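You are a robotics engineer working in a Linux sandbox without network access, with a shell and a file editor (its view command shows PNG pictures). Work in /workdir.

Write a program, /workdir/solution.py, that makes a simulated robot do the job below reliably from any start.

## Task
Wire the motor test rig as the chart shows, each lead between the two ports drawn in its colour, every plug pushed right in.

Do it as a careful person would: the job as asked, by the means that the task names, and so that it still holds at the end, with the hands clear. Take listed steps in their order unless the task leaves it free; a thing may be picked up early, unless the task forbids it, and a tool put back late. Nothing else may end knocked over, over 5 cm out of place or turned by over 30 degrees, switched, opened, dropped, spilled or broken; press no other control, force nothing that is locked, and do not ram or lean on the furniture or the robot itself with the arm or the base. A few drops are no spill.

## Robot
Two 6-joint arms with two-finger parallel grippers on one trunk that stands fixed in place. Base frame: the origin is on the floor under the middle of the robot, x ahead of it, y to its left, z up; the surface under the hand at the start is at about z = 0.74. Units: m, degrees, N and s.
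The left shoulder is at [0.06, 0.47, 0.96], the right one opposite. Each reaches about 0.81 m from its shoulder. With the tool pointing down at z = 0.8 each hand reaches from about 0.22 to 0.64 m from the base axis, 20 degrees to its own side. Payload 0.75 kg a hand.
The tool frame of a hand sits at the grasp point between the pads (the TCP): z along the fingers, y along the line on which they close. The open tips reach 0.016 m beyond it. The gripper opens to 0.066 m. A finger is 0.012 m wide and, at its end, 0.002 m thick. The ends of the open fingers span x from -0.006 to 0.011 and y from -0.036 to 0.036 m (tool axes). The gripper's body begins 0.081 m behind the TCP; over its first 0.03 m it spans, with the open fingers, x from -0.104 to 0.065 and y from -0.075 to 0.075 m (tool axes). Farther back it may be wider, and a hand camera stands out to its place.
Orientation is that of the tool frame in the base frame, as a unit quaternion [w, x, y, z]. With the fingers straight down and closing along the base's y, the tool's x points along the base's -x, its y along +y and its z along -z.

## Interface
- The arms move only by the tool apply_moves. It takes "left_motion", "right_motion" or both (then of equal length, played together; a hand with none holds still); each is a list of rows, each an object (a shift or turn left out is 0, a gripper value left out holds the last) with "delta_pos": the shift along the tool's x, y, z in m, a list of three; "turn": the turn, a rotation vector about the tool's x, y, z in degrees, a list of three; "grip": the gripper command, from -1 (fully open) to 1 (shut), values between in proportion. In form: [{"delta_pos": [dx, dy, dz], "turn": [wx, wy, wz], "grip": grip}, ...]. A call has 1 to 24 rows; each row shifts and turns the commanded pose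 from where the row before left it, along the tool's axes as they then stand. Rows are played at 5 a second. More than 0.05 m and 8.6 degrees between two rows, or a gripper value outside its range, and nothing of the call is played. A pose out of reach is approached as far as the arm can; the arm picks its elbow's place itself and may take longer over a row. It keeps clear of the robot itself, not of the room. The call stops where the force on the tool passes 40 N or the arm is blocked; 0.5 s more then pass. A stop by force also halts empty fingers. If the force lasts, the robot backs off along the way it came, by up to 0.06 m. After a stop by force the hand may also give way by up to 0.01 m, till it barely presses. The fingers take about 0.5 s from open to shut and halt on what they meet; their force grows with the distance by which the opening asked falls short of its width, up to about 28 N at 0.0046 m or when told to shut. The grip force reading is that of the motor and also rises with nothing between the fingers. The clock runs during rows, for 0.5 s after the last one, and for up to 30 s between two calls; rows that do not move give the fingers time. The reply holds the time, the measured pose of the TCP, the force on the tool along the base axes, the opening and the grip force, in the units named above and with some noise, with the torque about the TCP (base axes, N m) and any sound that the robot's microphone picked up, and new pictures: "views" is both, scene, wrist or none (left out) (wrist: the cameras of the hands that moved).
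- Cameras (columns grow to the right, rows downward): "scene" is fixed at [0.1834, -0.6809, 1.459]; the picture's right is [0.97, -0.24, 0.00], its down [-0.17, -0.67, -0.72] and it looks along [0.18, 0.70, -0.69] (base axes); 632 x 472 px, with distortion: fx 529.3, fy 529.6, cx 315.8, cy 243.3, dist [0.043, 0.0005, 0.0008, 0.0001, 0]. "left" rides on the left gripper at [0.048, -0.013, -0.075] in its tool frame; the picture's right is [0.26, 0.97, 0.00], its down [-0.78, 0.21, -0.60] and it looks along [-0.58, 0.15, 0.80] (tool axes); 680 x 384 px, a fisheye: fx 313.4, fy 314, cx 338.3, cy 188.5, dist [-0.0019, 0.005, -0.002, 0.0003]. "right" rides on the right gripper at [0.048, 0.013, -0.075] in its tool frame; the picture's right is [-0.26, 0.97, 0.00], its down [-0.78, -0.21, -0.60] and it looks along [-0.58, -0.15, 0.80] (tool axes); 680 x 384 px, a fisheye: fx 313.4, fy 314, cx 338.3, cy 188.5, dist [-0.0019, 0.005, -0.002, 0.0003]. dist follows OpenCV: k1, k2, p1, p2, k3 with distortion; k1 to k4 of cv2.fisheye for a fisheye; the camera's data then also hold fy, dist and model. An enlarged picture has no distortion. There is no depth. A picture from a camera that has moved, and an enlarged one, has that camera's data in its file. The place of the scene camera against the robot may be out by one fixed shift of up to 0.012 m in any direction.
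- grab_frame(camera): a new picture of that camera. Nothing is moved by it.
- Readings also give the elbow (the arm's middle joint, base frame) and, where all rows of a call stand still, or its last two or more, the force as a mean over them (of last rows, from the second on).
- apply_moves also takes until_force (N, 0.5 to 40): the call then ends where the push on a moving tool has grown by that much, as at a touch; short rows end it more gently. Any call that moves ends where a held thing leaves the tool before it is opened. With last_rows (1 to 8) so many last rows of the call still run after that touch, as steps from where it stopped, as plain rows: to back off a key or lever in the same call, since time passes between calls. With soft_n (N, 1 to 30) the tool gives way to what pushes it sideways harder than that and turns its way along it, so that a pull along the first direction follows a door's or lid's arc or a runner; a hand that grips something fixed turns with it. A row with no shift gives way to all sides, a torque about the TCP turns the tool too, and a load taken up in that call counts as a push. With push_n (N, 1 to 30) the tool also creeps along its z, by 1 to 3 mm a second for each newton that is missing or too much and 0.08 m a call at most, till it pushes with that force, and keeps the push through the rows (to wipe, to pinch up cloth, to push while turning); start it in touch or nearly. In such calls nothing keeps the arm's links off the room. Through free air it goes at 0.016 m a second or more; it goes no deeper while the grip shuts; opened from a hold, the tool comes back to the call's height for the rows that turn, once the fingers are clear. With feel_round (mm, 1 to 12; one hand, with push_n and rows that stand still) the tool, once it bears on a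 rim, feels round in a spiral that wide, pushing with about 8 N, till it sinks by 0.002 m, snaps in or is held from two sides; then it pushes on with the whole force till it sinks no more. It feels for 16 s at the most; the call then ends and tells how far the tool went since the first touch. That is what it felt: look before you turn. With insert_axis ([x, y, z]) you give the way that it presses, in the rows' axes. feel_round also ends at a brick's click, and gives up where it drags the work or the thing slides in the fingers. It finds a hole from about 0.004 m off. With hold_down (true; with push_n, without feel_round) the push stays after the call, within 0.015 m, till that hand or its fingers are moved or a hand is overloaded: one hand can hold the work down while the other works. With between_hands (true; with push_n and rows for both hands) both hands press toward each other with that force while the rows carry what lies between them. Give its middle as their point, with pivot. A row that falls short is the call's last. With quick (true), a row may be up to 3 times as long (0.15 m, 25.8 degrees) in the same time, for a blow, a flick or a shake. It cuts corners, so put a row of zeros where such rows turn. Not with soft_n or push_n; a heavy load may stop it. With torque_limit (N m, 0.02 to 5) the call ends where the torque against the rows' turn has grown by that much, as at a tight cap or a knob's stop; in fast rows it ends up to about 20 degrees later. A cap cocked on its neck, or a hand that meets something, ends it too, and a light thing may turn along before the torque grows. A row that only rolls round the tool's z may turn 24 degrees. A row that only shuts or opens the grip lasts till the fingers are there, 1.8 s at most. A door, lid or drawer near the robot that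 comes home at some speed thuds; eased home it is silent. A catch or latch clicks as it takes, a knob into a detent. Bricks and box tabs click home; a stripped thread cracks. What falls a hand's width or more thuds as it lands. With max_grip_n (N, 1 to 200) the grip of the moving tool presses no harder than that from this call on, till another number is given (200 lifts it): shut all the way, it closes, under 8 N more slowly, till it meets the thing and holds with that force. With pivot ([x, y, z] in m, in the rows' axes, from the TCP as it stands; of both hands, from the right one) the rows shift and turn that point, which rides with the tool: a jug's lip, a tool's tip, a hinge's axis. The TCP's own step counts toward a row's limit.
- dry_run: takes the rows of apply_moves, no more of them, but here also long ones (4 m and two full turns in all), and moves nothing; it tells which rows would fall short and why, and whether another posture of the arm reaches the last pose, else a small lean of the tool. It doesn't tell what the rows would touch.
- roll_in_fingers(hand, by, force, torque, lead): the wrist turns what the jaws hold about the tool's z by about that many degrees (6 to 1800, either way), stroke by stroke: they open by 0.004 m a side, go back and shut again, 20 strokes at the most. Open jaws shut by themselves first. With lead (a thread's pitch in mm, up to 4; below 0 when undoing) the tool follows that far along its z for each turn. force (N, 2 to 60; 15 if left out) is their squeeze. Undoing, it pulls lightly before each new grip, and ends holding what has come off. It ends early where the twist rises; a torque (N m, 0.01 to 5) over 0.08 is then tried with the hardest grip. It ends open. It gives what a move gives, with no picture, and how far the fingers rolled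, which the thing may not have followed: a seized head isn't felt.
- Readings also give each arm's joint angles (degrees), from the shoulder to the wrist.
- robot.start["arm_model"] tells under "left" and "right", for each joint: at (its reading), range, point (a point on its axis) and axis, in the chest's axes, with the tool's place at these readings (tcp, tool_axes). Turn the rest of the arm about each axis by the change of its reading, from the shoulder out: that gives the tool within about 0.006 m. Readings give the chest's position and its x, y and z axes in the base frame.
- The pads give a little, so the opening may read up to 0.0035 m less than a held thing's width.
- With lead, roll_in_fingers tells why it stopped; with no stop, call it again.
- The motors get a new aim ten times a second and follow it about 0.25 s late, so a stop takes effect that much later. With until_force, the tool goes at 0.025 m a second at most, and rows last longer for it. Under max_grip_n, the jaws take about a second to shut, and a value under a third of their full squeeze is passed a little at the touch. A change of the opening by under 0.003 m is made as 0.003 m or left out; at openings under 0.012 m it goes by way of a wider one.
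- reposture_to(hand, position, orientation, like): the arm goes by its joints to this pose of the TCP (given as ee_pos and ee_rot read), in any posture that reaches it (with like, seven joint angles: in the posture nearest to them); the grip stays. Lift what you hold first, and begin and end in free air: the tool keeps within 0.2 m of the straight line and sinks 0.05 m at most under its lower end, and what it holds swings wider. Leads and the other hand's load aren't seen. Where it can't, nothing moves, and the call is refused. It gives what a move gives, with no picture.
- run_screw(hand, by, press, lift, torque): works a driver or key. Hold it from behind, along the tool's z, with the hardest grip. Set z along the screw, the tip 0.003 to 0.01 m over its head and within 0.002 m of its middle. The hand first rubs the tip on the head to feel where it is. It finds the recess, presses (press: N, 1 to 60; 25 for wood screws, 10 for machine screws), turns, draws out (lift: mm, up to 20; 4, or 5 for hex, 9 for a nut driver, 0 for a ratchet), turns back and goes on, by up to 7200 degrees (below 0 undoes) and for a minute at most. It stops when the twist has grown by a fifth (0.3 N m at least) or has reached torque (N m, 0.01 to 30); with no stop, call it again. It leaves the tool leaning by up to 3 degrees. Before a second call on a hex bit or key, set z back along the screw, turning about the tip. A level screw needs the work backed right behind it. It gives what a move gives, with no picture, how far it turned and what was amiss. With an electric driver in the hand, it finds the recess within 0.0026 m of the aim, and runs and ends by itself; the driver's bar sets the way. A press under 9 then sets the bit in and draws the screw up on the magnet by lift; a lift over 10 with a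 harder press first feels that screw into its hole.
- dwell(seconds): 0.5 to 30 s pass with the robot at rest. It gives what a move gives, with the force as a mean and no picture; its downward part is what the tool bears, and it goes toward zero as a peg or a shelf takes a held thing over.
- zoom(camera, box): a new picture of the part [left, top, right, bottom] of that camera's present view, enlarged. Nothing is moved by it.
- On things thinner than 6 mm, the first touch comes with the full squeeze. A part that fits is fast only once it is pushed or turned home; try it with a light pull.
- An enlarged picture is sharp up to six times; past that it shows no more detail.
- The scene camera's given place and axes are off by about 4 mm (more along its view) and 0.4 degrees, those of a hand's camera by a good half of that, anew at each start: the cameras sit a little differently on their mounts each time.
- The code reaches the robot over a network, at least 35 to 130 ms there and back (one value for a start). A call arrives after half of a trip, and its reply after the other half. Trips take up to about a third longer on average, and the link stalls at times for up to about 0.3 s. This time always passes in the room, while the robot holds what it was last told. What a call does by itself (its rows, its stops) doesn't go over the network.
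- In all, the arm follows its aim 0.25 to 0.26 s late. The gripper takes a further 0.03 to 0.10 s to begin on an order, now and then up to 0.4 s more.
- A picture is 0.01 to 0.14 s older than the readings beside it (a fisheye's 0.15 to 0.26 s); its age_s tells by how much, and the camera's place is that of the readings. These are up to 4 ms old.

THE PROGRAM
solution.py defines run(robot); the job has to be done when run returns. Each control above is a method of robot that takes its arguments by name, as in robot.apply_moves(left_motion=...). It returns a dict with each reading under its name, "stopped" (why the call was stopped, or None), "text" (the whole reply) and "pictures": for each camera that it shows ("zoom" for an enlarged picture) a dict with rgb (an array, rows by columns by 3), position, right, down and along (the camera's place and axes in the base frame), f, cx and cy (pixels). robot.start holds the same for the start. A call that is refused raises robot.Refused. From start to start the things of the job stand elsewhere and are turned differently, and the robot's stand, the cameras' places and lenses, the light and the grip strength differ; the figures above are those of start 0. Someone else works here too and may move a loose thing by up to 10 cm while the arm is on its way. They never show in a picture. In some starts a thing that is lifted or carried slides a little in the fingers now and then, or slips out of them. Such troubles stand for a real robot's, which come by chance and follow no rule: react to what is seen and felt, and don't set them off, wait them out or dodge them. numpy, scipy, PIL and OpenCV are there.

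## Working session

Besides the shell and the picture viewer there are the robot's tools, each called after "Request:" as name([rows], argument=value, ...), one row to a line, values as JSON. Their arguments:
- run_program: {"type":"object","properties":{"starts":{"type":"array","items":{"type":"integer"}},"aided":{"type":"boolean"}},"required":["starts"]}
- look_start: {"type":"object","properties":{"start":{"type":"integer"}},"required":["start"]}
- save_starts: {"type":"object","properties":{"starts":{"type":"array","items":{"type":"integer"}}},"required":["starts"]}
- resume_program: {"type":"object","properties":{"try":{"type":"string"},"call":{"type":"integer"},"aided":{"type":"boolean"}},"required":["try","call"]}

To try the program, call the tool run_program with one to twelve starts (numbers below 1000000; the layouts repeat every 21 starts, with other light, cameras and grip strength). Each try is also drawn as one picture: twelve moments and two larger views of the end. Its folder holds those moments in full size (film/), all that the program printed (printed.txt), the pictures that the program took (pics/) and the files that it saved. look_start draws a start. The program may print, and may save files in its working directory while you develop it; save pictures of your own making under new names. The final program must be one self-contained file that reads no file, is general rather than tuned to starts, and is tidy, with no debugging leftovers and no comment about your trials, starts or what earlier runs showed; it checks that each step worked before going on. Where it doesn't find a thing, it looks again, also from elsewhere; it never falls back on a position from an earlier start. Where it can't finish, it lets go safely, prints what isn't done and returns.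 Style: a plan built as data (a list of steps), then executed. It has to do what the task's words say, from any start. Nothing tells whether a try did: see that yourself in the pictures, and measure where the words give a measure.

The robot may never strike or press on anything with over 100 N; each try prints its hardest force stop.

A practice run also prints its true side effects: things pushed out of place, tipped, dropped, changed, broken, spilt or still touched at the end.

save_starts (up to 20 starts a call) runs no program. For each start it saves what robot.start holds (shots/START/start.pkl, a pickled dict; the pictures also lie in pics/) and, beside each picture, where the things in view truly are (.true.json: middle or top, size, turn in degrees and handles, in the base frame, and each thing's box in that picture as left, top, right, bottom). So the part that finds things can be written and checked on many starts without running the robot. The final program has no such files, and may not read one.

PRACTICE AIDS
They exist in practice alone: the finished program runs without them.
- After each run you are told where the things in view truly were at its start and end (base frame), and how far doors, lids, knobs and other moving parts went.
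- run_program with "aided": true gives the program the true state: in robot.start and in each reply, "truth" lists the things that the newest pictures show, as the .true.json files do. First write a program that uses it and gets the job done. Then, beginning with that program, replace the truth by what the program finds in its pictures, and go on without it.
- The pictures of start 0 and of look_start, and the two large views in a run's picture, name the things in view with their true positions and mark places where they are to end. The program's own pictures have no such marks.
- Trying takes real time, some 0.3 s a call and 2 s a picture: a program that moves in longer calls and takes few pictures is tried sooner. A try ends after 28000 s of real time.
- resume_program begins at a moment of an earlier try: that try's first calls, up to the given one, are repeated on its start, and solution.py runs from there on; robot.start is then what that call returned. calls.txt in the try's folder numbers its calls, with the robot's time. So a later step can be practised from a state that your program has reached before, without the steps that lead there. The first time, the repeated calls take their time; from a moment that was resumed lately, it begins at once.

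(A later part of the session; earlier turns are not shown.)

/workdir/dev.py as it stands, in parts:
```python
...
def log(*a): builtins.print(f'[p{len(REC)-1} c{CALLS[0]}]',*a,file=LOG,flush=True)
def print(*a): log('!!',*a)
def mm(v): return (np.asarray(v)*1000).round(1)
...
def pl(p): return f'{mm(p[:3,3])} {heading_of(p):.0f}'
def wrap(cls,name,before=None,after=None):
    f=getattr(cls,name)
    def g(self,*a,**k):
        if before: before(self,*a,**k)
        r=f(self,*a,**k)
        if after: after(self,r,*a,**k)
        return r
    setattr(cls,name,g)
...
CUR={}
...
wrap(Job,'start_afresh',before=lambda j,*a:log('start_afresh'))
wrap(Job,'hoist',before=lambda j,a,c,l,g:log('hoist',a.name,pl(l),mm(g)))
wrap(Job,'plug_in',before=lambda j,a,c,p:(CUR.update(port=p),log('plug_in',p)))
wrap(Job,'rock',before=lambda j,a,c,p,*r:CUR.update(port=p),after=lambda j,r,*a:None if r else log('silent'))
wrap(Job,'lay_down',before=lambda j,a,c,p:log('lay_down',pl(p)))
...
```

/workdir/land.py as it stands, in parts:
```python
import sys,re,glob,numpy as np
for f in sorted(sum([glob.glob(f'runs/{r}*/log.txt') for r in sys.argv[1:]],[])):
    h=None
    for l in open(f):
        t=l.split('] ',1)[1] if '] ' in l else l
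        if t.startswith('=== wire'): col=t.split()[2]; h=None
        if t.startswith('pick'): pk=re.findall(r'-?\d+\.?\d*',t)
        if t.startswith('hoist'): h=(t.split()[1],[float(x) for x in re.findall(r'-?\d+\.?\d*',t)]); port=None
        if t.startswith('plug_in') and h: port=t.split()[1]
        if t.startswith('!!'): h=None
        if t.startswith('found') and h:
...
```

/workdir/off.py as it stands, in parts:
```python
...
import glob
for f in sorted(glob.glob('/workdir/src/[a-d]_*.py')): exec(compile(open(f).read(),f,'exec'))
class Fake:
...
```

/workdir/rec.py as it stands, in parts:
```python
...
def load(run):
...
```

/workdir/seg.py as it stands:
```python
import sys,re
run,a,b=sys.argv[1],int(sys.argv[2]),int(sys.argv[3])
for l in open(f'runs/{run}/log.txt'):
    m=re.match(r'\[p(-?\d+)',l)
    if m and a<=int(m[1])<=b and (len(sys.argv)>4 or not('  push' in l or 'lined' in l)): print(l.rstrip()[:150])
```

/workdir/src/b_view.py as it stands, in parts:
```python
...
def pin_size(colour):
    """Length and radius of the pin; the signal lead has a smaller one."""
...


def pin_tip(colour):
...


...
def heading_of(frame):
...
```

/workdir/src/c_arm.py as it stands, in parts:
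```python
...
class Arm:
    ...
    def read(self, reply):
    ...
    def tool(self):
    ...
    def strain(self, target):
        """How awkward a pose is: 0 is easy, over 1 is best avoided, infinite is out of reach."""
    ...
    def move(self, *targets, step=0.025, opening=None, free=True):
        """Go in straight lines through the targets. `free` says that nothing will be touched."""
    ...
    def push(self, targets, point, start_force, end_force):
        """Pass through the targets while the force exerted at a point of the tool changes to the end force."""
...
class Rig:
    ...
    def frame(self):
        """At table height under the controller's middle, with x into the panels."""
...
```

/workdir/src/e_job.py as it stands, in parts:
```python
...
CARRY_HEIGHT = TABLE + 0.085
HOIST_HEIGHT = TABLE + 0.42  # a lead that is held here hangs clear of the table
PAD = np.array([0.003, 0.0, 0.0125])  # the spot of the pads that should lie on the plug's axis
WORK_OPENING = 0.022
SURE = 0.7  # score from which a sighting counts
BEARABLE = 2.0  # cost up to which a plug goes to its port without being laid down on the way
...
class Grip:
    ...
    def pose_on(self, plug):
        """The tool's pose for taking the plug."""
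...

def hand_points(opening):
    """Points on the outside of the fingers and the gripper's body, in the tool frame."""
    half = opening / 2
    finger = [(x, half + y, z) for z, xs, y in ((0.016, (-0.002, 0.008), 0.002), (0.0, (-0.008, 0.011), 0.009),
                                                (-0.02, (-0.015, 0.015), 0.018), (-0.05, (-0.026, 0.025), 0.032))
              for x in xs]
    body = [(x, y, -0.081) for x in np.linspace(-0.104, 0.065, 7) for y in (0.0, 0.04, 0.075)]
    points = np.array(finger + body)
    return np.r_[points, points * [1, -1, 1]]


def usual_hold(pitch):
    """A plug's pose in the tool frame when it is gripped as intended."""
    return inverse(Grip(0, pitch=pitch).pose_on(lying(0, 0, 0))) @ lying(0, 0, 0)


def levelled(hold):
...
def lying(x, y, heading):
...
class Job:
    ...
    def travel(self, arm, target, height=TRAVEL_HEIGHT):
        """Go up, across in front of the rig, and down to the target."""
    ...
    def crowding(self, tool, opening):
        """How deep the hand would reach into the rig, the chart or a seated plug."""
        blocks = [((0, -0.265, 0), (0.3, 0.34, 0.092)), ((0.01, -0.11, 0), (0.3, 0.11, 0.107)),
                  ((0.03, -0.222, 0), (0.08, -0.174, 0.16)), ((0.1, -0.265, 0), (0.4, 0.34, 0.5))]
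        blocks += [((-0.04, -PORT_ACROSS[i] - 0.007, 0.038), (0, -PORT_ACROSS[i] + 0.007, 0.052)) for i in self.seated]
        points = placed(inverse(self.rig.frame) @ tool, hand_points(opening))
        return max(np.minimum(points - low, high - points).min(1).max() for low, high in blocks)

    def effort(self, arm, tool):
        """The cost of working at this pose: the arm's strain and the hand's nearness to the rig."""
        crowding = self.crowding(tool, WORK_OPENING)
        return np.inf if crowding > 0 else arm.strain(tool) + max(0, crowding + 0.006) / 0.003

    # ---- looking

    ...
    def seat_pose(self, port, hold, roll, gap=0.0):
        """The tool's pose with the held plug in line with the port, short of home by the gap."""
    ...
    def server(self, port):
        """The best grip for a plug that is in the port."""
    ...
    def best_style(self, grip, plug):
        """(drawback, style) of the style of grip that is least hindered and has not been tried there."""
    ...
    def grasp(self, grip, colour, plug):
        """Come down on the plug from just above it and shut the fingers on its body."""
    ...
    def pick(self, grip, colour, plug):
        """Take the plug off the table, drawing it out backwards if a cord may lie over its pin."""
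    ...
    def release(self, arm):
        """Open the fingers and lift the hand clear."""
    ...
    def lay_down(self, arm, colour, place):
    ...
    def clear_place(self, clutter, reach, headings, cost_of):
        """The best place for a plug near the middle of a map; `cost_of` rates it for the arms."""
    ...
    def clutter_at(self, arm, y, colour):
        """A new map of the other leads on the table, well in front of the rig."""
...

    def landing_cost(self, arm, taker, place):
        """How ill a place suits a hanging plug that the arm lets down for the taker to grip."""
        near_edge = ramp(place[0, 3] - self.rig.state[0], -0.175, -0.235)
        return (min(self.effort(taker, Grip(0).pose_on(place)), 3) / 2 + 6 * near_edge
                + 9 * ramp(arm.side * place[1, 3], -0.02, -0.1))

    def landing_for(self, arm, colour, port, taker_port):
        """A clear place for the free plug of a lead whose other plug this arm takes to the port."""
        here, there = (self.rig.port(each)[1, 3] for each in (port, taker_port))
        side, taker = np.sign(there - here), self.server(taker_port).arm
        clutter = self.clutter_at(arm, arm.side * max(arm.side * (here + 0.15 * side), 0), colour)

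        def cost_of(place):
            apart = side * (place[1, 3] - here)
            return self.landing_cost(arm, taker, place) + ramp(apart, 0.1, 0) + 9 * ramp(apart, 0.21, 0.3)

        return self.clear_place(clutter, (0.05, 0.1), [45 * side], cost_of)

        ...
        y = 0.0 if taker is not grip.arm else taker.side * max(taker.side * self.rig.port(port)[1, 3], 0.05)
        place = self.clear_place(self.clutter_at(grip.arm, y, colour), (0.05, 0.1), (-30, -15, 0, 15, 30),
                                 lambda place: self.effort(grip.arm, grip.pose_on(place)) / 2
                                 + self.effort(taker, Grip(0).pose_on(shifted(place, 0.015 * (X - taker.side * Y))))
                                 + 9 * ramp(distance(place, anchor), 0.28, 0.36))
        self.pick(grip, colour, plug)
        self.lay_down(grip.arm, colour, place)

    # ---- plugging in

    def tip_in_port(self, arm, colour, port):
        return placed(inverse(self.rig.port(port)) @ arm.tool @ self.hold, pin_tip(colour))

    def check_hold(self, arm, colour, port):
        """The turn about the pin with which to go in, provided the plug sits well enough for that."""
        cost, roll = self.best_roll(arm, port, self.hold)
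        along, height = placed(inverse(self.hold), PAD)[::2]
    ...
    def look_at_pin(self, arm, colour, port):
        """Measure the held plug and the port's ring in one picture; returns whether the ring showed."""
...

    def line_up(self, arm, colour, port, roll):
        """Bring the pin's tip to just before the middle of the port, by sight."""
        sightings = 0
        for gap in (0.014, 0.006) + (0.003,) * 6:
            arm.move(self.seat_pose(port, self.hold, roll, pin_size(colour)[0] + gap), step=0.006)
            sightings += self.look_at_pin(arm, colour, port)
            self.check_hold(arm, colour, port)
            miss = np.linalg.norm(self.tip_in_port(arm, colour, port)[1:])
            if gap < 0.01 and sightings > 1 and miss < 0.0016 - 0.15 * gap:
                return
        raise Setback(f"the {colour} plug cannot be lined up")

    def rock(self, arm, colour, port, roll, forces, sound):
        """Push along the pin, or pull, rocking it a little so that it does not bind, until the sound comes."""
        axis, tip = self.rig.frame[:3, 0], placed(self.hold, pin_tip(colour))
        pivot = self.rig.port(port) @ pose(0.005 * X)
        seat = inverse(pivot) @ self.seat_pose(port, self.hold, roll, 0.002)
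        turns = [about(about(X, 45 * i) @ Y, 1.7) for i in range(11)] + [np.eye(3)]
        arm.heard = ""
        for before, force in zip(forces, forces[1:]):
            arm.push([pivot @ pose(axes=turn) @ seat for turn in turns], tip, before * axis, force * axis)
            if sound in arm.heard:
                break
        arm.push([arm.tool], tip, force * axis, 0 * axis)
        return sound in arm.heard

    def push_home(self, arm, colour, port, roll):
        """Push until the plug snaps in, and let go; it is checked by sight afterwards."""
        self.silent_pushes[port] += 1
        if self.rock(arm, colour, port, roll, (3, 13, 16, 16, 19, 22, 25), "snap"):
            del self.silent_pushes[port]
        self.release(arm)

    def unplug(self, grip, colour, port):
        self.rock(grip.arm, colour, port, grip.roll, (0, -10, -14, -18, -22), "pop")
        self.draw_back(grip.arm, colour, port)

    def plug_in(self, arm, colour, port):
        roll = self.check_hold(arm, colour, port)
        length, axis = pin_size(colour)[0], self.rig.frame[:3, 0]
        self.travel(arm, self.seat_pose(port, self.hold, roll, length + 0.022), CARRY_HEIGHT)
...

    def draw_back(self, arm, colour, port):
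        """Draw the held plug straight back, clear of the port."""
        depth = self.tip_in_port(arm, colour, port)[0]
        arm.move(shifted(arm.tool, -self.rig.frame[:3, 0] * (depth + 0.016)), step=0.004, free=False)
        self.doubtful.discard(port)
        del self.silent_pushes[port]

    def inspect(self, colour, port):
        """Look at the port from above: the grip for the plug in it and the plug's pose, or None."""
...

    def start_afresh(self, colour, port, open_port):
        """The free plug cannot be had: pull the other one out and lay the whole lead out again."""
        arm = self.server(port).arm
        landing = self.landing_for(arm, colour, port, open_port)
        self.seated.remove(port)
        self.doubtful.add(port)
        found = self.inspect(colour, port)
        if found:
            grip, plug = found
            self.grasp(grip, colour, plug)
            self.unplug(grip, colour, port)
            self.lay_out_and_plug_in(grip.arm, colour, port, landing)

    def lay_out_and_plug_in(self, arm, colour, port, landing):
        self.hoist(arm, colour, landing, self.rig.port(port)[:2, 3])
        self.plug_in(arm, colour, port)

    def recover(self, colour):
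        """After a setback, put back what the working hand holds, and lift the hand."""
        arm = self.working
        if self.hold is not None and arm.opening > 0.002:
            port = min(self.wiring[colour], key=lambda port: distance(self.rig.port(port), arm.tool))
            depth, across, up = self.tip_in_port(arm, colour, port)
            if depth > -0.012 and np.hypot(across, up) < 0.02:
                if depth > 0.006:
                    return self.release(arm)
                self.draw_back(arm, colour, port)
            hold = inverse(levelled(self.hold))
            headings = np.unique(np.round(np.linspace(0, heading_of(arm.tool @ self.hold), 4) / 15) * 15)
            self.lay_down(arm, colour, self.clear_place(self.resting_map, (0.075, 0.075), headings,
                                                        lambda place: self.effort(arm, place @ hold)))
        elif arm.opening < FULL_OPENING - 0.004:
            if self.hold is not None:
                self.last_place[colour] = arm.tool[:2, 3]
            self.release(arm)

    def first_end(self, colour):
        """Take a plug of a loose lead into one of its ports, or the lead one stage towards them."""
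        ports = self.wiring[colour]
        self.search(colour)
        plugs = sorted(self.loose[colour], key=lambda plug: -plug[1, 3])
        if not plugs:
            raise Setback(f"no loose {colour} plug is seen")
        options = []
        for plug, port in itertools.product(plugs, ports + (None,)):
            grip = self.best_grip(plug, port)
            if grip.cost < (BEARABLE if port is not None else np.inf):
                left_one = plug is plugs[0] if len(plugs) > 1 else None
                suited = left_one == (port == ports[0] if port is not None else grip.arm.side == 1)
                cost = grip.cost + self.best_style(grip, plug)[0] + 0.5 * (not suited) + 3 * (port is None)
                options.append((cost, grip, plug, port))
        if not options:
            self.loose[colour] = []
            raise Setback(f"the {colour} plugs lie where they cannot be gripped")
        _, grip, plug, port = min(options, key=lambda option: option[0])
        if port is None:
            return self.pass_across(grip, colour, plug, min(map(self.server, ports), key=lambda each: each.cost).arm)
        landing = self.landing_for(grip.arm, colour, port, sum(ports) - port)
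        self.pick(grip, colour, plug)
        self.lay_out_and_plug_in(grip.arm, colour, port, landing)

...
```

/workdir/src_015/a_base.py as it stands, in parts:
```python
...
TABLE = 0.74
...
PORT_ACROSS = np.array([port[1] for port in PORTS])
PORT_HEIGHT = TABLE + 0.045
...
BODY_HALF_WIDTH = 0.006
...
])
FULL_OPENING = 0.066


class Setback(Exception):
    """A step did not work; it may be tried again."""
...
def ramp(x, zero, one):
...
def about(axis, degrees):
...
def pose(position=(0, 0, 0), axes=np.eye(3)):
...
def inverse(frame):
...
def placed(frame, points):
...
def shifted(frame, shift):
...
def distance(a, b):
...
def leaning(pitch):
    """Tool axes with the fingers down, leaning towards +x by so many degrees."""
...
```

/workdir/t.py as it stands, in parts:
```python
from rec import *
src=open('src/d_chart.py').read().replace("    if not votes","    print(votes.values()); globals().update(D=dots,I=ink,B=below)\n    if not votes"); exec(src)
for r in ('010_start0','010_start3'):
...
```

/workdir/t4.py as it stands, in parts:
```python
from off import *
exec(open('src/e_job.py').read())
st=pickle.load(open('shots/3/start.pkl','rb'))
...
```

View /workdir/v/a.png

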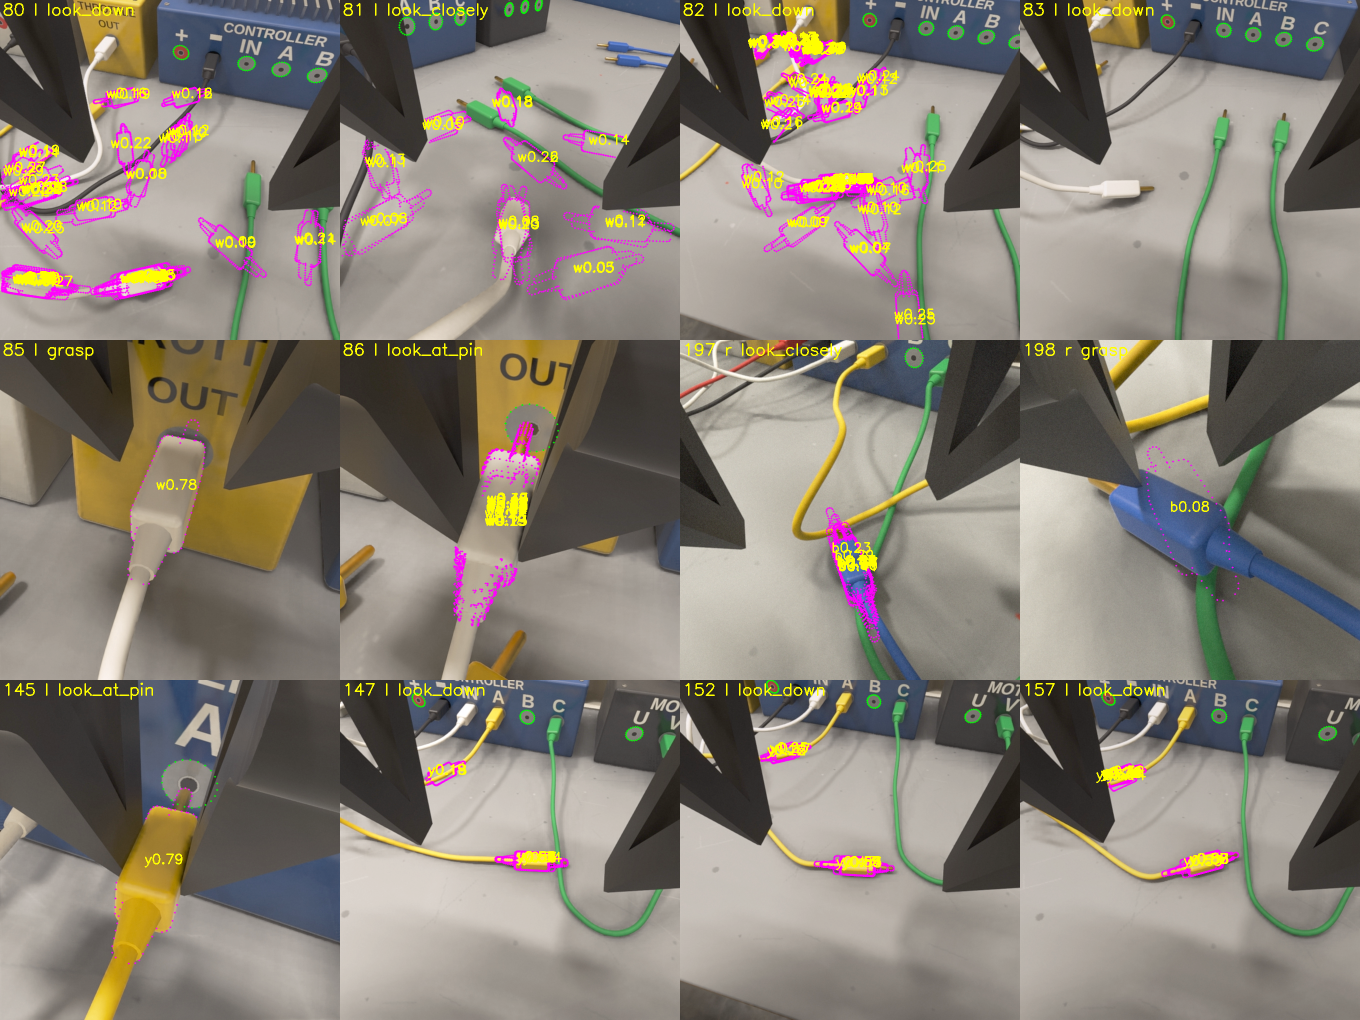

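```bash
cd /workdir && cat > ed.py <<'E'
A,B,C,D,E,F=['/workdir/src/'+x for x in('a_base.py','b_view.py','c_arm.py','d_chart.py','e_job.py','f_plan.py')]
def sub(f,a,b,n=1):
    s=open(f).read(); assert s.count(a)==n,(f,a,s.count(a)); open(f,'w').write(s.replace(a,b))
def between(f,a,b,new):
    s=open(f).read(); i=s.index(a); k=s.index(b,i+1); open(f,'w').write(s[:i]+new+s[k:])
E
cp -r src src_016 && python3 - <<'E'
from ed import *
between(E,'def hand_points','def usual_hold','''def hand_points(opening):
    """Points on the outside of the fingers and the gripper's body, in the tool frame."""
    finger = [(x, opening / 2 + thickness, z) for z, *xs, thickness in FINGER_SECTIONS for x in xs]
    body = [(x, y, -0.081) for x in np.linspace(-0.104, 0.065, 7) for y in (0.0, 0.04, 0.075)]
    points = np.array(finger + body)
    return np.r_[points, points * [1, -1, 1]]


def depth_in_fingers(points, opening):
    """How deep the deepest of these points (tool frame) lies in the fingers or between them."""
    x, y, z = points.T
    front, back, thickness = (np.interp(z, FINGER_SECTIONS[:, 0], column) for column in FINGER_SECTIONS.T[1:])
    return np.min([x - front, back - x, opening / 2 + thickness - np.abs(y), FINGER_SECTIONS[-1, 0] - z], 0).max()


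''')
sub(A,'FULL_OPENING = 0.066\n','''# Sections through a finger: z, x of its front and of its back, thickness.
FINGER_SECTIONS = np.array([(-0.05, -0.026, 0.025, 0.032), (-0.02, -0.015, 0.015, 0.018),
                            (0.0, -0.008, 0.011, 0.009), (0.016, -0.002, 0.008, 0.002)])
FULL_OPENING = 0.066
''')
between(E,'        blocks += [((-0.04','    def effort','''        points = placed(inverse(self.rig.frame) @ tool, hand_points(opening))
        depths = [np.minimum(points - low, high - points).min(1).max() for low, high in blocks]
        if self.seated:
            plugs = [(-along, -PORT_ACROSS[port], PORT_HEIGHT - TABLE)
                     for port in self.seated for along in (0.006, 0.016, 0.026, 0.036)]
            depths.append(depth_in_fingers(placed(inverse(tool) @ self.rig.frame, plugs), opening) + BODY_HALF_WIDTH)
        return max(depths)

''')
between(E,'    def landing_cost','    # ---- plugging in','''    def near_edge(self, place):
        """From 0 to 1, how near a place is to the front edge of the table."""
        return ramp(place[0, 3] - self.rig.state[0], -0.175, -0.235)

    def landing_for(self, arm, colour, port, taker_port):
        """A clear place for the free plug of a lead whose other plug this arm takes to the port."""
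        here, there = (self.rig.port(each)[1, 3] for each in (port, taker_port))
        side, taker = np.sign(there - here), self.server(taker_port).arm
        clutter = self.clutter_at(arm, arm.side * max(arm.side * (here + 0.15 * side), 0), colour)

        def cost_of(place):
            apart = side * (place[1, 3] - here)
            return (min(self.effort(taker, Grip(0).pose_on(place)), 3) + 6 * self.near_edge(place)
                    + 3 * ramp(apart, 0.1, 0) + 9 * ramp(apart, 0.21, 0.3)
                    + 9 * ramp(-arm.side * place[1, 3], LANDING_REACH, LANDING_REACH + 0.04))

        return self.clear_place(clutter, (0.05, 0.1), [65 * side], cost_of)

    def hanging(self, arm, place, height):
        """A pose of long reach from which the held lead, which leaves its plug backwards, hangs over the place."""
        outwards = max(arm.side * place[1], -LANDING_REACH) - 0.03
        farthest = min(0.41 - 0.04 * ramp(outwards, -0.05, -0.09), self.rig.state[0] - 0.09)
        axes = about(Z, -35 * arm.side) @ leaning(33 + 34 * ramp(outwards, 0.1, -0.08))
        return pose([np.clip(place[0] + 0.03, 0.33, farthest), arm.side * outwards, height], axes)

    def hoist(self, arm, colour, landing, towards):
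        """Lift the held lead clear of all others and lay it on top of them, from the landing towards a side."""
        start, end = arm.tool[:2, 3], landing[:2, 3]
        self.loose[colour], self.last_place[colour] = [], start
        self.travel(arm, self.hanging(arm, start, TABLE + 0.24), TABLE + 0.14)
        arm.move(self.hanging(arm, start, HOIST_HEIGHT), self.hanging(arm, end, HOIST_HEIGHT), step=0.022)
        self.last_place[colour] = end
        arm.move(self.hanging(arm, end, TABLE + 0.34), self.hanging(arm, end + [0, 0.08 * towards], TABLE + 0.22),
                 step=0.018)

    def pass_across(self, grip, colour, plug, taker):
        """Lay the lead out afresh, with this plug at a clear place where the taker can grip it."""
        arm = grip.arm
        clutter = self.clutter_at(arm, 0.15 * arm.side * (taker is arm), colour)
        place = self.clear_place(clutter, (0.05, 0.1), [0], lambda place: self.effort(arm, grip.pose_on(place)) / 2
                                 + self.effort(taker, Grip(0).pose_on(place)) + 2 * self.near_edge(place))
        self.pick(grip, colour, plug)
        self.hoist(arm, colour, shifted(place, [0.03, 0.1 * arm.side, 0]), -arm.side)
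        self.lay_down(arm, colour, place)
        self.loose[colour], self.last_place[colour] = [], place[:2, 3]

    def move_over(self, grip, colour, plug, port):
        """Move the free plug of a half-wired lead to a clear place from which it can go to the port."""
        taker, anchor = self.server(port).arm, self.rig.port(sum(self.wiring[colour]) - port)
        y = 0.0 if taker is not grip.arm else taker.side * max(taker.side * self.rig.port(port)[1, 3], 0.05)
        heading = np.clip(heading_of(plug), -75, 75)  # to which its cord will swing it back

        def cost_of(place):
            return (self.effort(grip.arm, grip.pose_on(place)) / 2 + 9 * ramp(distance(place, anchor), 0.28, 0.36)
                    + 2 * min(self.effort(taker, Grip(0).pose_on(lying(*place[:2, 3], heading))), 5))

        place = self.clear_place(self.clutter_at(grip.arm, y, colour), (0.05, 0.1), (heading, heading / 2), cost_of)
        self.pick(grip, colour, plug)
        self.lay_down(grip.arm, colour, place)

''')
sub(E,'PAD = np.array','LANDING_REACH = 0.06  # how far beyond the robot\'s middle an arm can let down a hanging plug\nPAD = np.array')
between(E,'    def line_up','    def draw_back','''    def line_up(self, arm, colour, port, roll):
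        """Bring the pin's tip to just before the middle of the port, by sight."""
        ring_seen = False
        for gap in (0.014, 0.006) + (0.003,) * 5:
            arm.move(self.seat_pose(port, self.hold, roll, pin_size(colour)[0] + gap), step=0.006)
            ring_seen |= self.look_at_pin(arm, colour, port)
            self.check_hold(arm, colour, port)
            miss = np.linalg.norm(self.tip_in_port(arm, colour, port)[1:])
            if gap < 0.01 and ring_seen and miss < 0.0016 - 0.15 * gap:
                return

    def enter(self, arm, colour, port, roll):
        """Put the pin's tip into the port, feeling round if it meets the rim; returns whether it is in."""
        axes, tip, length = self.rig.frame[:3, :3], placed(self.hold, pin_tip(colour)), pin_size(colour)[0]
        self.doubtful.add(port)
        arm.push([self.seat_pose(port, self.hold, roll, length - 0.008)], tip, 0 * X, 3 * axes[:, 0])
        for radius in (0.002, 0.0035, 0.005):
            if self.tip_in_port(arm, colour, port)[0] < ENTERED:
                middle = self.seat_pose(port, self.hold, roll, length - 0.003)
                circle = [shifted(middle, axes @ about(X, 45 * i) @ Y * radius) for i in range(11)]
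                arm.push(circle + [middle], tip, 6 * axes[:, 0], 6 * axes[:, 0])
        return self.tip_in_port(arm, colour, port)[0] >= ENTERED

    def rock(self, arm, colour, port, roll, forces, done):
        """Push along the pin, or pull, with growing force until done, rocking it a little so that it does not bind."""
        axis, tip = self.rig.frame[:3, 0], placed(self.hold, pin_tip(colour))
        pivot = self.rig.port(port) @ pose(0.005 * X)
        seat = inverse(pivot) @ self.seat_pose(port, self.hold, roll, 0.002)
        turns = [about(about(X, 45 * i) @ Y, 1.7) for i in range(11)] + [np.eye(3)]
        for before, force in zip(forces, forces[1:]):
            arm.push([pivot @ pose(axes=turn) @ seat for turn in turns], tip, before * axis, force * axis)
            if done():
                break
        arm.push([arm.tool], tip, force * axis, 0 * axis)

    def push_home(self, arm, colour, port, roll):
        """Push until the plug snaps in, and let go; it is checked by sight afterwards."""
        arm.heard = ""
        self.silent_pushes[port] += 1
        self.rock(arm, colour, port, roll, (3, 13, 16, 16, 19, 22, 25), lambda: "snap" in arm.heard)
        if "snap" in arm.heard:
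            del self.silent_pushes[port]
        self.release(arm)

    def unplug(self, grip, colour, port):
        arm, loose = grip.arm, pin_size(colour)[0] - 0.003
        self.rock(arm, colour, port, grip.roll, (0, -7, -10, -13, -16),
                  lambda: self.tip_in_port(arm, colour, port)[0] < loose)
        self.draw_back(arm, colour, port)

    def plug_in(self, arm, colour, port):
        roll = self.check_hold(arm, colour, port)
        self.travel(arm, self.seat_pose(port, self.hold, roll, pin_size(colour)[0] + 0.022), CARRY_HEIGHT)
        for _ in range(2):
            self.line_up(arm, colour, port, roll)
            if self.enter(arm, colour, port, roll):
                return self.push_home(arm, colour, port, roll)
            self.draw_back(arm, colour, port)
        raise Setback(f"the {colour} plug does not go in")

''')
sub(E,'SURE = 0.7','ENTERED = 0.0038  # depth from which a pin is surely in the hole and not on its rim\nSURE = 0.7')
between(E,'    def start_afresh','    def recover','''    def start_afresh(self, colour, port, open_port):
        """The free plug cannot be had: pull the other one out and lay the whole lead out again."""
        self.seated.remove(port)
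        self.doubtful.add(port)
        landing = self.landing_for(self.server(port).arm, colour, port, open_port)
        found = self.inspect(colour, port)
        if found:
            grip, plug = found
            self.grasp(grip, colour, plug)
            self.unplug(grip, colour, port)
            self.lay_out_and_plug_in(grip.arm, colour, port, landing)

    def lay_out_and_plug_in(self, arm, colour, port, landing):
        self.hoist(arm, colour, landing, np.sign(self.rig.port(port)[1, 3] - landing[1, 3]))
        self.plug_in(arm, colour, port)

''')
sub(E,'''                cost = grip.cost + self.best_style(grip, plug)[0] + 0.5 * (not suited) + 3 * (port is None)
                options.append((cost, grip, plug, port))
''','''                detour = 3 + 0.3 * len(self.tried) if port is None else self.cramping(grip.arm, port, sum(ports) - port)
                options.append((grip.cost + self.best_style(grip, plug)[0] + 0.5 * (not suited) + detour, grip, plug, port))
''')
sub(E,'''    def landing_for(''','''    def cramping(self, arm, port, other_port):
        """The cost of beginning a lead at this port if the arm can hardly lay its free end towards the other."""
        here, there = (arm.side * self.rig.port(each)[1, 3] for each in (port, other_port))
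        return 4 * ramp(here + LANDING_REACH, 0.1, 0.04) * (there < here)

    def landing_for(''')
sub('dev.py',"pl(l),mm(g)))","pl(l),g,0))")
sub('dev.py',"wrap(Job,'rock',before=lambda j,a,c,p,*r:CUR.update(port=p),after=lambda j,r,*a:None if r else log('silent'))","wrap(Job,'rock',before=lambda j,a,c,p,*r:CUR.update(port=p))\nwrap(Job,'push_home',after=lambda j,r,a,c,p,*k:j.silent_pushes[p] and log('silent'))")
E
cat > inj.py <<'E'

# ======== injected misses
_rng=np.random.default_rng(1); _lu=Job.line_up; _en=Job.enter
def enter(self,arm,colour,port,roll):
    a=_rng.uniform(0,6.28); off=np.array([0,np.cos(a),np.sin(a)])*.0025
    b=_rng.uniform(0,6.28); off2=np.array([0,np.cos(b),np.sin(b)])*.001
    log(' inject',mm(off),mm(off2))
    sp=self.seat_pose; n=[0]
    arm.move(shifted(sp(port,self.hold,roll,pin_size(colour)[0]+.003),off),step=.006)
    def f(*k):
        n[0]+=1; return shifted(sp(*k),off if n[0]==1 else off2)
    self.seat_pose=f
    try: return _en(self,arm,colour,port,roll)
    finally: del self.seat_pose
Job.enter=enter
E
./build.sh dev.py inj.py; python3 - <<'E'
from off import *
exec(open('src/e_job.py').read())
st=pickle.load(open('shots/3/start.pkl','rb'))
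j=Job(Fake(st)); j.rig.state[:2]=.533,.08
a=j.arms[1]
for y in np.arange(.075,-.15,-.025): print('  %5.2f'%y,' | '.join(' '.join('%5.1f'%a.strain(j.hanging(a,[x,y],z)) for x in (.3,.34,.38)) for z in (.96,1.08,1.16)))
for mid in (-.03,.02,.07,.125):
  for face in (.483,.533):
    j.rig.state[:2]=face,mid; out=[]
    for p in range(12):
        j.seated=set(range(12))-{p}; g=j.server(p); out.append('%s%.1f/%d'%(g.arm.name[0],g.cost,g.roll))
    print(face,mid,*out)
E
```

```text
1817 solution.py
   0.07   0.0   0.0   0.0 |   0.0   0.0   0.0 |   0.2   0.4   0.4
   0.05   0.0   0.0   0.0 |   0.0   0.0   0.0 |   0.0   0.2   0.3
   0.02   0.0   0.0   0.0 |   0.0   0.0   0.0 |   0.0   0.1   0.3
  -0.00   0.0   0.0   0.1 |   0.0   0.0   0.0 |   0.0   0.0   0.2
  -0.03   0.0   0.0   0.1 |   0.0   0.0   0.0 |   0.0   0.0   0.2
  -0.05   0.0   0.0   0.0 |   0.0   0.0   0.0 |   0.0   0.0   0.1
  -0.08   0.0   0.0   0.0 |   0.0   0.0   0.0 |   0.0   0.0   0.1
  -0.10   0.0   0.0   0.0 |   0.0   0.0   0.0 |   0.0   0.0   0.1
  -0.12   0.0   0.0   0.0 |   0.0   0.0   0.0 |   0.0   0.0   0.2
0.483 -0.03 l0.0/0 l0.0/0 l0.0/0 l0.0/0 l0.3/-6 r0.4/12 r0.1/6 r0.0/0 r0.0/0 r0.7/0 r0.7/0 r0.6/6
0.533 -0.03 l0.0/0 l0.0/0 l0.0/0 l0.4/-12 l1.0/-12 r1.3/12 r0.5/12 r0.1/6 r0.0/0 r0.7/0 r0.7/0 r0.4/12
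0.483 0.02 l0.1/0 l0.0/0 l0.0/0 l0.0/0 l0.0/0 l0.1/-6 l0.5/-12 r0.1/6 r0.0/0 r0.7/0 r0.7/0 r0.5/6
0.533 0.02 l0.0/0 l0.0/0 l0.0/0 l0.0/0 l0.2/-6 l0.6/-12 l1.6/-12 r0.8/12 r0.7/0 r0.7/0 r0.7/0 r0.4/12
0.483 0.07 l0.2/0 l0.1/0 l0.0/0 l0.0/0 l0.0/0 l0.0/0 l0.0/0 l0.2/-6 l0.8/-12 r0.7/0 r0.7/0 r0.4/12
0.533 0.07 l0.0/0 l0.0/0 l0.0/0 l0.0/0 l0.0/0 l0.1/-6 l0.4/-12 l1.0/-12 l2.4/-12 r0.8/0 r0.7/0 r0.4/12
0.483 0.125 l0.5/0 l0.3/0 l0.0/0 l0.0/0 l0.0/0 l0.0/0 l0.0/0 l0.0/0 l0.1/-6 r0.8/6 r0.7/0 r0.4/12
0.533 0.125 l0.1/0 l0.0/0 l0.0/0 l0.0/0 l0.0/0 l0.0/0 l0.0/0 l0.1/-6 l0.5/-12 r1.3/12 r0.9/6 r0.4/12
```

Request:
run_program(starts=[10,13])

```text
start 10: the program ran to its end; ended at 1271 s after 746 calls; force stops 4, the hardest at 47 N; side effects: none; picture: runs/017_start10/film.png
truly, at the start (base frame, m): red test lead middle [0.384, 0.489, 0.743]; red plug middle [0.499, 0.444, 0.746], turned -124.0 degrees; red plug middle [0.468, 0.399, 0.746], turned -124.0 degrees; black test lead middle [0.333, 0.093, 0.746]; black plug middle [0.413, 0.172, 0.746], turned -67.0 degrees; black plug middle [0.458, 0.136, 0.746], turned -62.0 degrees; white test lead middle [0.333, -0.03, 0.743]; white plug middle [0.45, -0.065, 0.746], turned -119.0 degrees; white plug middle [0.424, -0.112, 0.746], turned -119.0 degrees; yellow test lead middle [0.31, 0.345, 0.743]; yellow plug middle [0.43, 0.322, 0.746], turned -114.0 degrees; yellow plug middle [0.409, 0.272, 0.746], turned -114.0 degrees; blue test lead middle [0.338, -0.143, 0.743]; blue plug middle [0.459, -0.162, 0.746], turned -111.0 degrees; blue plug middle [0.439, -0.212, 0.746], turned -111.0 degrees; green test lead middle [0.358, 0.074, 0.743]
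truly, at the end (base frame, m): red test lead middle [0.421, 0.257, 0.764]; red plug middle [0.527, 0.365, 0.785], turned -90.0 degrees; red plug middle [0.527, 0.155, 0.785], turned -90.0 degrees; black test lead middle [0.42, 0.224, 0.763]; black plug middle [0.527, 0.325, 0.785], turned -90.0 degrees; black plug middle [0.527, 0.122, 0.785], turned -90.0 degrees; white test lead middle [0.413, 0.158, 0.764]; white plug middle [0.526, 0.23, 0.785], turned -90.0 degrees; white plug middle [0.526, 0.089, 0.785], turned -90.0 degrees; yellow test lead middle [0.442, -0.041, 0.776]; yellow plug middle [0.526, -0.092, 0.785], turned -90.0 degrees; yellow plug middle [0.526, 0.056, 0.785], turned -90.0 degrees; blue test lead middle [0.441, -0.057, 0.77]; blue plug middle [0.527, 0.023, 0.785], turned -91.0 degrees; blue plug middle [0.527, -0.158, 0.785], turned -90.0 degrees; green test lead middle [0.415, -0.051, 0.76]
seated [0, 1, 2, 3, 4, 5, 6, 7, 8, 9, 10, 11]

start 13: the program ran to its end; ended at 960 s after 556 calls; force stops 0; side effects: none; picture: runs/017_start13/film.png
truly, at the start (base frame, m): red test lead middle [0.3, 0.47, 0.743]; red plug middle [0.423, 0.48, 0.746], turned -98.0 degrees; red plug middle [0.415, 0.426, 0.746], turned -98.0 degrees; black test lead middle [0.264, 0.18, 0.744]; black plug middle [0.385, 0.161, 0.746], turned -111.0 degrees; black plug middle [0.365, 0.11, 0.746], turned -113.0 degrees; white test lead middle [0.31, 0.003, 0.743]; white plug middle [0.427, -0.033, 0.746], turned -120.0 degrees; white plug middle [0.4, -0.08, 0.746], turned -120.0 degrees; yellow test lead middle [0.281, 0.252, 0.744]; yellow plug middle [0.4, 0.29, 0.746], turned -85.0 degrees; yellow plug middle [0.401, 0.236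, 0.746], turned -85.0 degrees; blue test lead middle [0.283, -0.153, 0.743]; blue plug middle [0.406, -0.149, 0.746], turned -101.0 degrees; blue plug middle [0.396, -0.202, 0.746], turned -101.0 degrees; green test lead middle [0.311, 0.062, 0.745]
truly, at the end (base frame, m): red test lead middle [0.369, 0.26, 0.767]; red plug middle [0.476, 0.365, 0.785], turned -90.0 degrees; red plug middle [0.477, 0.155, 0.785], turned -90.0 degrees; black test lead middle [0.369, 0.223, 0.768]; black plug middle [0.477, 0.122, 0.785], turned 90.0 degrees; black plug middle [0.477, 0.325, 0.785], turned 90.0 degrees; white test lead middle [0.363, 0.164, 0.766]; white plug middle [0.475, 0.23, 0.785], turned -90.0 degrees; white plug middle [0.476, 0.089, 0.785], turned -90.0 degrees; yellow test lead middle [0.388, -0.013, 0.771]; yellow plug middle [0.477, 0.056, 0.785], turned -90.0 degrees; yellow plug middle [0.477, -0.092, 0.785], turned -90.0 degrees; blue test lead middle [0.367, -0.068, 0.762]; blue plug middle [0.477, 0.023, 0.785], turned -90.0 degrees; blue plug middle [0.476, -0.158, 0.785], turned -90.0 degrees; green test lead middle [0.362, -0.07, 0.764]
seated [0, 1, 2, 3, 4, 5, 6, 7, 8, 9, 10, 11]
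```

```bash
cd /workdir && python3 summ.py 017 500; for s in 10 13; do awk '/inject/{if(l)print l; l=$0; next} /push [36] /{match($0,/tip \[[^]]*\]/); l=l" |"substr($0,RSTART+4,RLENGTH-4)} END{print l}' runs/017_start$s/log.txt; done; python3 land.py 017 | cut -c5-
```

```text
017_start10 end 1270.6 s, 219 pics, 745 calls seated 12
   gre: *16 *13 | yel: *13 s1 bad@54 s5 bad@58 *16 | bla: *16x2 | red: *16 NOIN@109 *16 | whi: nsif@121 F46@121 F47@121 F43@121 pop@121 F41@121 *13 AFRESH@140 pop@143 *13x2 | blu: *13 s5 cl14.1@166 AFRESH@167 pop@170 *13x2 | yel: iNone@191 M@192 *13 | gre: !! All leads are wired as the chart shows.@219
017_start13 end 959.5 s, 157 pics, 555 calls seated 12
   whi: s2 SLIP@26 *13 s2 bad@43 s2 *13 | blu: *19 *13 | gre: *16x2 | yel: *13 AFRESH@92 pop@95 *13 M@99 s1 *16 | bla: *22 cl15.2@123 s1 *19 | red: *16 *22 | gre: !! All leads are wired as the chart shows.@157
[p28 c74]  inject [ 0.  -2.5 -0.2] [ 0.   1.  -0.3] |[ 5.3 -0.1  0.1]
[p40 c111]  inject [0.  1.5 2. ] [ 0.   0.9 -0.3] |[ 6.4  0.1 -0.1]
[p48 c142]  inject [ 0.  -0.9  2.3] [ 0.  -0.9  0.5] |[ 0.8 -5.4  1.4] |[ 0.5 -3.7 -1.7] |[7.1 0.7 0.3]
[p66 c208]  inject [ 0.   1.2 -2.2] [ 0.  -0.8  0.5] |[ 2.4  0.7 -0.7] |[ 4.3 -0.1  0.3]
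[p74 c239]  inject [ 0.  -2.4 -0.8] [0.  1.  0.2] |[ 1.7 -3.4 -1.8] |[3.  0.7 0.5] |[2.1 1.2 1.5] |[2.7 0.9 0.8]
[p77 c251]  inject [ 0.   0.  -2.5] [ 0.  -1.  -0.2] |[ 7.1  0.3 -1.2]
[p84 c277]  inject [ 0.  -1.2  2.2] [ 0.   0.2 -1. ] |[ 1.5 -2.8  0.7] |[ 1.7 -2.8 -1. ] |[ 4.8  1.2 -0.6]
[p96 c316]  inject [ 0.  -0.8  2.4] [ 0.  -1.   0.3] |[ 3.8  0.6 -0.6]
[p106 c347]  inject [0.  1.7 1.9] [ 0.  -0.8  0.6] |[ 2.9  1.  -0.8] |[ 3.8  0.7 -0.2] |[2.9 0.8 0.4] |[1.9 1.3 1.4]
[p109 c359]  inject [0.  0.7 2.4] [ 0.  -0.1  1. ] |[1.9 2.2 3.9] |[2.1 1.3 2.5] |[2.  0.5 2.5] |[2.4 1.7 4. ]
[p115 c385]  inject [ 0.  -0.  -2.5] [ 0.  -0.2  1. ] |[ 8.1  0.4 -0.9]
[p129 c448]  inject [ 0.  -2.5  0.2] [ 0.   1.  -0.1] |[ 1.  -2.9 -0.8] |[ 3.7  0.9 -0.5] |[ 3.1  0.9 -0.3] |[3.9 1.2 0.1]
[p145 c502]  inject [ 0.   2.4 -0.6] [ 0.  -0.2 -1. ] |[ 5.4  0.5 -0.7]
[p153 c527]  inject [ 0.  -2.4 -0.6] [ 0.  -0.2  1. ] |[ 7.2  0.6 -0.8]
[p162 c559]  inject [0.  1.3 2.1] [ 0.   1.  -0.2] |[1.3 3.5 1. ] |[ 1.1  2.7 -1.2] |[ 4.9 -0.3  0.2]
[p173 c609]  inject [ 0.  -2.5 -0.2] [0.  0.7 0.7] |[ 5.8  0.1 -0.3]
[p181 c638]  inject [ 0.  -1.8 -1.7] [ 0.   0.2 -1. ] |[ 8.7  0.5 -0.8]
[p207 c709]  inject [ 0.  -1.9 -1.6] [ 0.   0.9 -0.5] |[ 6.3 -0.6  0.2]
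[p35 c98]  inject [ 0.  -2.5 -0.2] [ 0.   1.  -0.3] |[ 0.9 -4.7 -1.7] |[ 2.2  0.2 -0.2] |[ 3.3  0.2 -0.3] |[2.2 0.6 0.1]
[p37 c108]  inject [0.  1.5 2. ] [ 0.   0.9 -0.3] |[ 3.8  0.3 -0.7]
[p49 c150]  inject [ 0.  -0.9  2.3] [ 0.  -0.9  0.5] |[ 4.3 -0.6 -0.7]
[p57 c179]  inject [ 0.   1.2 -2.2] [ 0.  -0.8  0.5] |[ 6.9  0.1 -1.7]
[p65 c210]  inject [ 0.  -2.4 -0.8] [0.  1.  0.2] |[ 4.9 -0.1 -1.5]
[p73 c241]  inject [ 0.   0.  -2.5] [ 0.  -1.  -0.2] |[ 6.7 -0.3 -2. ]
[p81 c270]  inject [ 0.  -1.2  2.2] [ 0.   0.2 -1. ] |[ 2.8 -0.1 -0.6] |[ 5.8  0.1 -1.5]
[p90 c304]  inject [ 0.  -0.8  2.4] [ 0.  -1.   0.3] |[ 0.9 -2.9  0.9] |[ 4.9  0.5 -0.9]
[p97 c337]  inject [0.  1.7 1.9] [ 0.  -0.8  0.6] |[ 4.4  0.5 -0.9]
[p110 c386]  inject [0.  0.7 2.4] [ 0.  -0.1  1. ] |[2.1 2.6 2.5] |[1.9 1.3 1.8] |[ 4.3 -0.2 -1.5]
[p119 c421]  inject [ 0.  -0.  -2.5] [ 0.  -0.2  1. ] |[ 7.1  0.6 -1.4]
[p129 c459]  inject [ 0.  -2.5  0.2] [ 0.   1.  -0.1] |[ 2.4 -4.9 -1.2] |[ 3.   1.4 -0.7] |[4.3 1.5 0.1]
[p138 c494]  inject [ 0.   2.4 -0.6] [ 0.  -0.2 -1. ] |[ 4.2  0.5 -1. ]
[p145 c519]  inject [ 0.  -2.4 -0.6] [ 0.  -0.2  1. ] |[ 6.3  0.2 -1.3]
start1 [p30 gre r port 10 from ['455.', '17.8'] -13 land [362.4, 37.5] 65.0 goal [-1.0, 0.0] -> [(44, 3, 406.1, 52.0)]
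start1 [p51 yel l port 6 from ['398.4', '276.8'] -24 land [387.1, -62.5] -65.0 goal [1.0, 0.0] -> [(-96, 68, 290.7, 116.0)]
start1 [p79 bla l port 1 from ['405.', '170.1'] 34 land [400.3, 138.3] -65.0 goal [1.0, 0.0] -> [(-25, 18, 375.2, -64.0)]
start1 [p98 red l port 3 from ['459.2', '404.6'] -34 land [362.4, 317.5] 65.0 goal [-1.0, 0.0] -> [(28, 9, 390.8, 60.0)]
start1 [p140 whi l port 2 from ['316.6', '215.2'] 40 land [399.8, 42.7] -65.0 goal [1.0, 0.0] -> []
start1 [p147 whi l port 2 from ['316.6', '215.2'] 40 land [399.8, 42.7] -65.0 goal [1.0, 0.0] -> [(-66, 3, 333.9, -82.0)]
start1 [p164 blu r port 11 from ['429.8', '-209.8'] -22 land [337.3, 53.7] 65.0 goal [-1.0, 0.0] -> [(20, -67, 357.3, 112.0)]
start1 [p175 blu r port 11 from ['357.3', '-13.7'] 112 land [337.3, 53.8] 65.0 goal [-1.0, 0.0] -> [(-78, -42, 259.3, 138.0)]
start1 [p39 whi l port 2 from ['421.7', '-43.'] -31 land [312.5, 56.5] -65.0 goal [1.0, 0.0] -> [(-30, 32, 282.4, -84.0), (0, 141, 312.4, -30.0)]
start1 [p59 blu r port 11 from ['387.5', '-211.5'] -13 land [312.5, -8.2] 65.0 goal [-1.0, 0.0] -> [(23, -40, 335.1, 58.0)]
start1 [p75 gre r port 10 from ['427.8', '44.9'] -1 land [312.5, 12.5] 65.0 goal [-1.0, 0.0] -> [(102, 56, 415.0, 47.0)]
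start1 [p92 yel l port 6 from ['402.2', '278.9'] 5 land [362.5, -62.5] -65.0 goal [1.0, 0.0] -> [(-31, -43, 331.3, -87.0)]
start1 [p99 yel l port 6 from ['402.2', '278.9'] 5 land [362.5, -62.5] -65.0 goal [1.0, 0.0] -> [(-34, 60, 328.7, -167.0)]
start1 [p121 bla l port 1 from ['316.8', '98.3'] 75 land [362.5, 162.3] -65.0 goal [1.0, 0.0] -> [(-56, -1, 306.7, -91.0)]
start1 [p140 red l port 3 from ['420.5', '417.2'] -10 land [325.0, 304.4] 65.0 goal [-1.0, 0.0] -> [(12, 42, 337.4, 68.0)]
```

```bash
cd /workdir && python3 seg.py 017_start10 117 130; python3 t1.py 017_start10 393 418 | cut -c1-220; python3 rec.py 017_start10 4 .5 118:125
```

```text
[p117 c397] found [440.9 -61.4 745.2] -29;
[p118 c400] pick left 30 0 1.1 [440.9 -61.4 745.2] -29
[p121 c409] !! white lead: the white plug is not seen in the fingers
[p121 c409] lay_down [312.3 213.6 746. ] 0
[p121 c410] !! white lead: the left arm was stopped: stopped in row 8 (left hand): the force on the tool passed its limit at 46 N (the readings are fr
[p121 c410] lay_down [312.3 213.6 746. ] 0
[p121 c413] !! white lead: the left arm was stopped: stopped in row 3 (left hand): the force on the tool passed its limit at 47 N (the readings are fr
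[p121 c413] lay_down [312.3 213.6 746. ] 0
[p121 c416] !! white lead: the left arm was stopped: stopped in row 3 (left hand): the force on the tool passed its limit at 43 N (the readings are fr
[p121 c416] lay_down [312.3 213.6 746. ] 0
[p121 c419] heard pop
[p121 c419] !! white lead: the left arm was stopped: stopped in row 3 (left hand): the force on the tool passed its limit at 41 N (the readings are fr
[p121 c419] lay_down [312.3 213.6 746. ] 0
[p122 c427] found [316.6 215.2 745.3] 40;
[p123 c429] pick left 20 0 0.0 [316.6 215.2 745.3] 40
[p126 c438]  hold [ 0.4  0.2 13.8] [-0.1 18.3  0.9] 0.011 0.83
[p126 c438] hoist left [399.8  42.7 746. ] -65 1.0 0
[p126 c441] plug_in 2
[p129 c448]  inject [ 0.  -2.5  0.2] [ 0.   1.  -0.1]
[p130 c458]  inspect [ 0.4  0.2 -0.4] 0.77 port 2 [2]
393 l release/grip         0 xyz [506.4 364.8 844.5] q-qc [ 0.02  2.55 -0.48 -0.23  0.18  0.32] +-+++- b1 [0.48 0.42] F [ 8. -2. -3.] gap 65.7 
395 l travel/move          10 xyz [330.3 400.  982.5] q-qc [ 0.25  1.64 -0.12 -0.13 -0.59  0.14] --+++- b1 [0.48 0.42] F [ 7. -3. -0.] gap 65.7 
396 r travel/move          14 xyz [365.7 -93.2 865.9] q-qc [-0.14  0.06  0.69  0.32  0.17 -0.41] ++--++ b1 [-0.22 -0.3 ] F [-6. -8. -1.] gap 65.7 
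398 r travel/move          14 xyz [ 330.1 -399.7  982.3] q-qc [ 0.25  1.38 -0.05 -0.15 -0.01  0.38] --+++- b1 [-0.17 -0.21] F [6. 2. 0.] gap 65.7 
399 l travel/move          9 xyz [297.9 225.7 865.6] q-qc [-0.14  0.24  0.77  0.15  0.22 -0.01] ++---+ b1 [0.06 0.14] F [-4.  4.  1.] gap 65.7 
401 l travel/move          15 xyz [427.3 -51.8 805.5] q-qc [-0.18  0.81 -0.2   0.35  0.47 -0.53] +++--+ b1 [0.06 0.13] F [-2.  3.  2.] gap 65.7 
403 l grasp/move           2 xyz [436.1 -58.3 787.8] q-qc [ 0.04  0.75  0.29  0.52  0.56 -0.36] -+---+ b1 [0.22 0.38] F [-6. 11.  3.] gap 23.9 
404 l grasp/move           3 xyz [434.9 -58.5 769.4] q-qc [-0.08  0.93 -0.47  0.45  0.76 -0.46] +++--+ b1 [0.26 0.44] F [-3.  6.  3.] gap 23.9 
406 l grasp/move           3 xyz [435.7 -58.8 760.4] q-qc [ 0.16  0.76 -0.39  0.12  0.55 -0.1 ] -++--+ b1 [0.35 0.57] F [-1.  3.  2.] gap 23.9 
407 l grasp/grip           0 xyz [436.2 -59.2 760.3] q-qc [ 0.11  0.78 -0.33  0.17  0.22 -0.12] -++--+ b1 [0.35 0.57] F [ 2. -2.  2.] gap 10.6 
408 l pick/move            9 xyz [401.3 -39.8 793.6] q-qc [-0.08  3.23  0.04  0.27  0.27 -0.19] +--++- b1 [0.35 0.57] F [ 4. -5. -4.] gap 10.6 
410 l travel/move          15 xyz [379.2  40.8 840.4] q-qc [0. 0. 0. 0. 0. 0.] -++--+ b1 [0.5  0.67] F [ 7. -6. -4.] gap 11.0 stopped in row 8 (left hand): the force on the tool passed i
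411 l travel/move          1 xyz [380.5  39.5 839.3] q-qc [ 0.04  1.25 -0.96  0.68  0.74 -0.66] -++--+ b1 [0.5  0.67] F [ 5. -6. -4.] gap 11.0 
413 l travel/move          10 xyz [381.4  43.7 843.8] q-qc [0. 0. 0. 0. 0. 0.] -++--+ b1 [0.5  0.67] F [ 7. -5. -3.] gap 11.0 stopped in row 3 (left hand): the force on the tool passed i
414 l travel/move          1 xyz [383.1  42.1 842.3] q-qc [ 0.09  1.37 -1.01  0.19  0.74  0.02] -++--+ b1 [0.5  0.67] F [  8. -11.  -2.] gap 11.0 
416 l travel/move          10 xyz [378.   51.7 847.2] q-qc [0. 0. 0. 0. 0. 0.] -++--+ b1 [0.5  0.67] F [ 6. -8. -4.] gap 11.4 stopped in row 3 (left hand): the force on the tool passed i
417 l travel/move          1 xyz [379.4  48.2 846.1] q-qc [ 0.03  1.35 -1.07  0.6   0.21 -0.6 ] -++--+ b1 [0.5  0.67] F [  6. -10.  -2.] gap 11.4 
```

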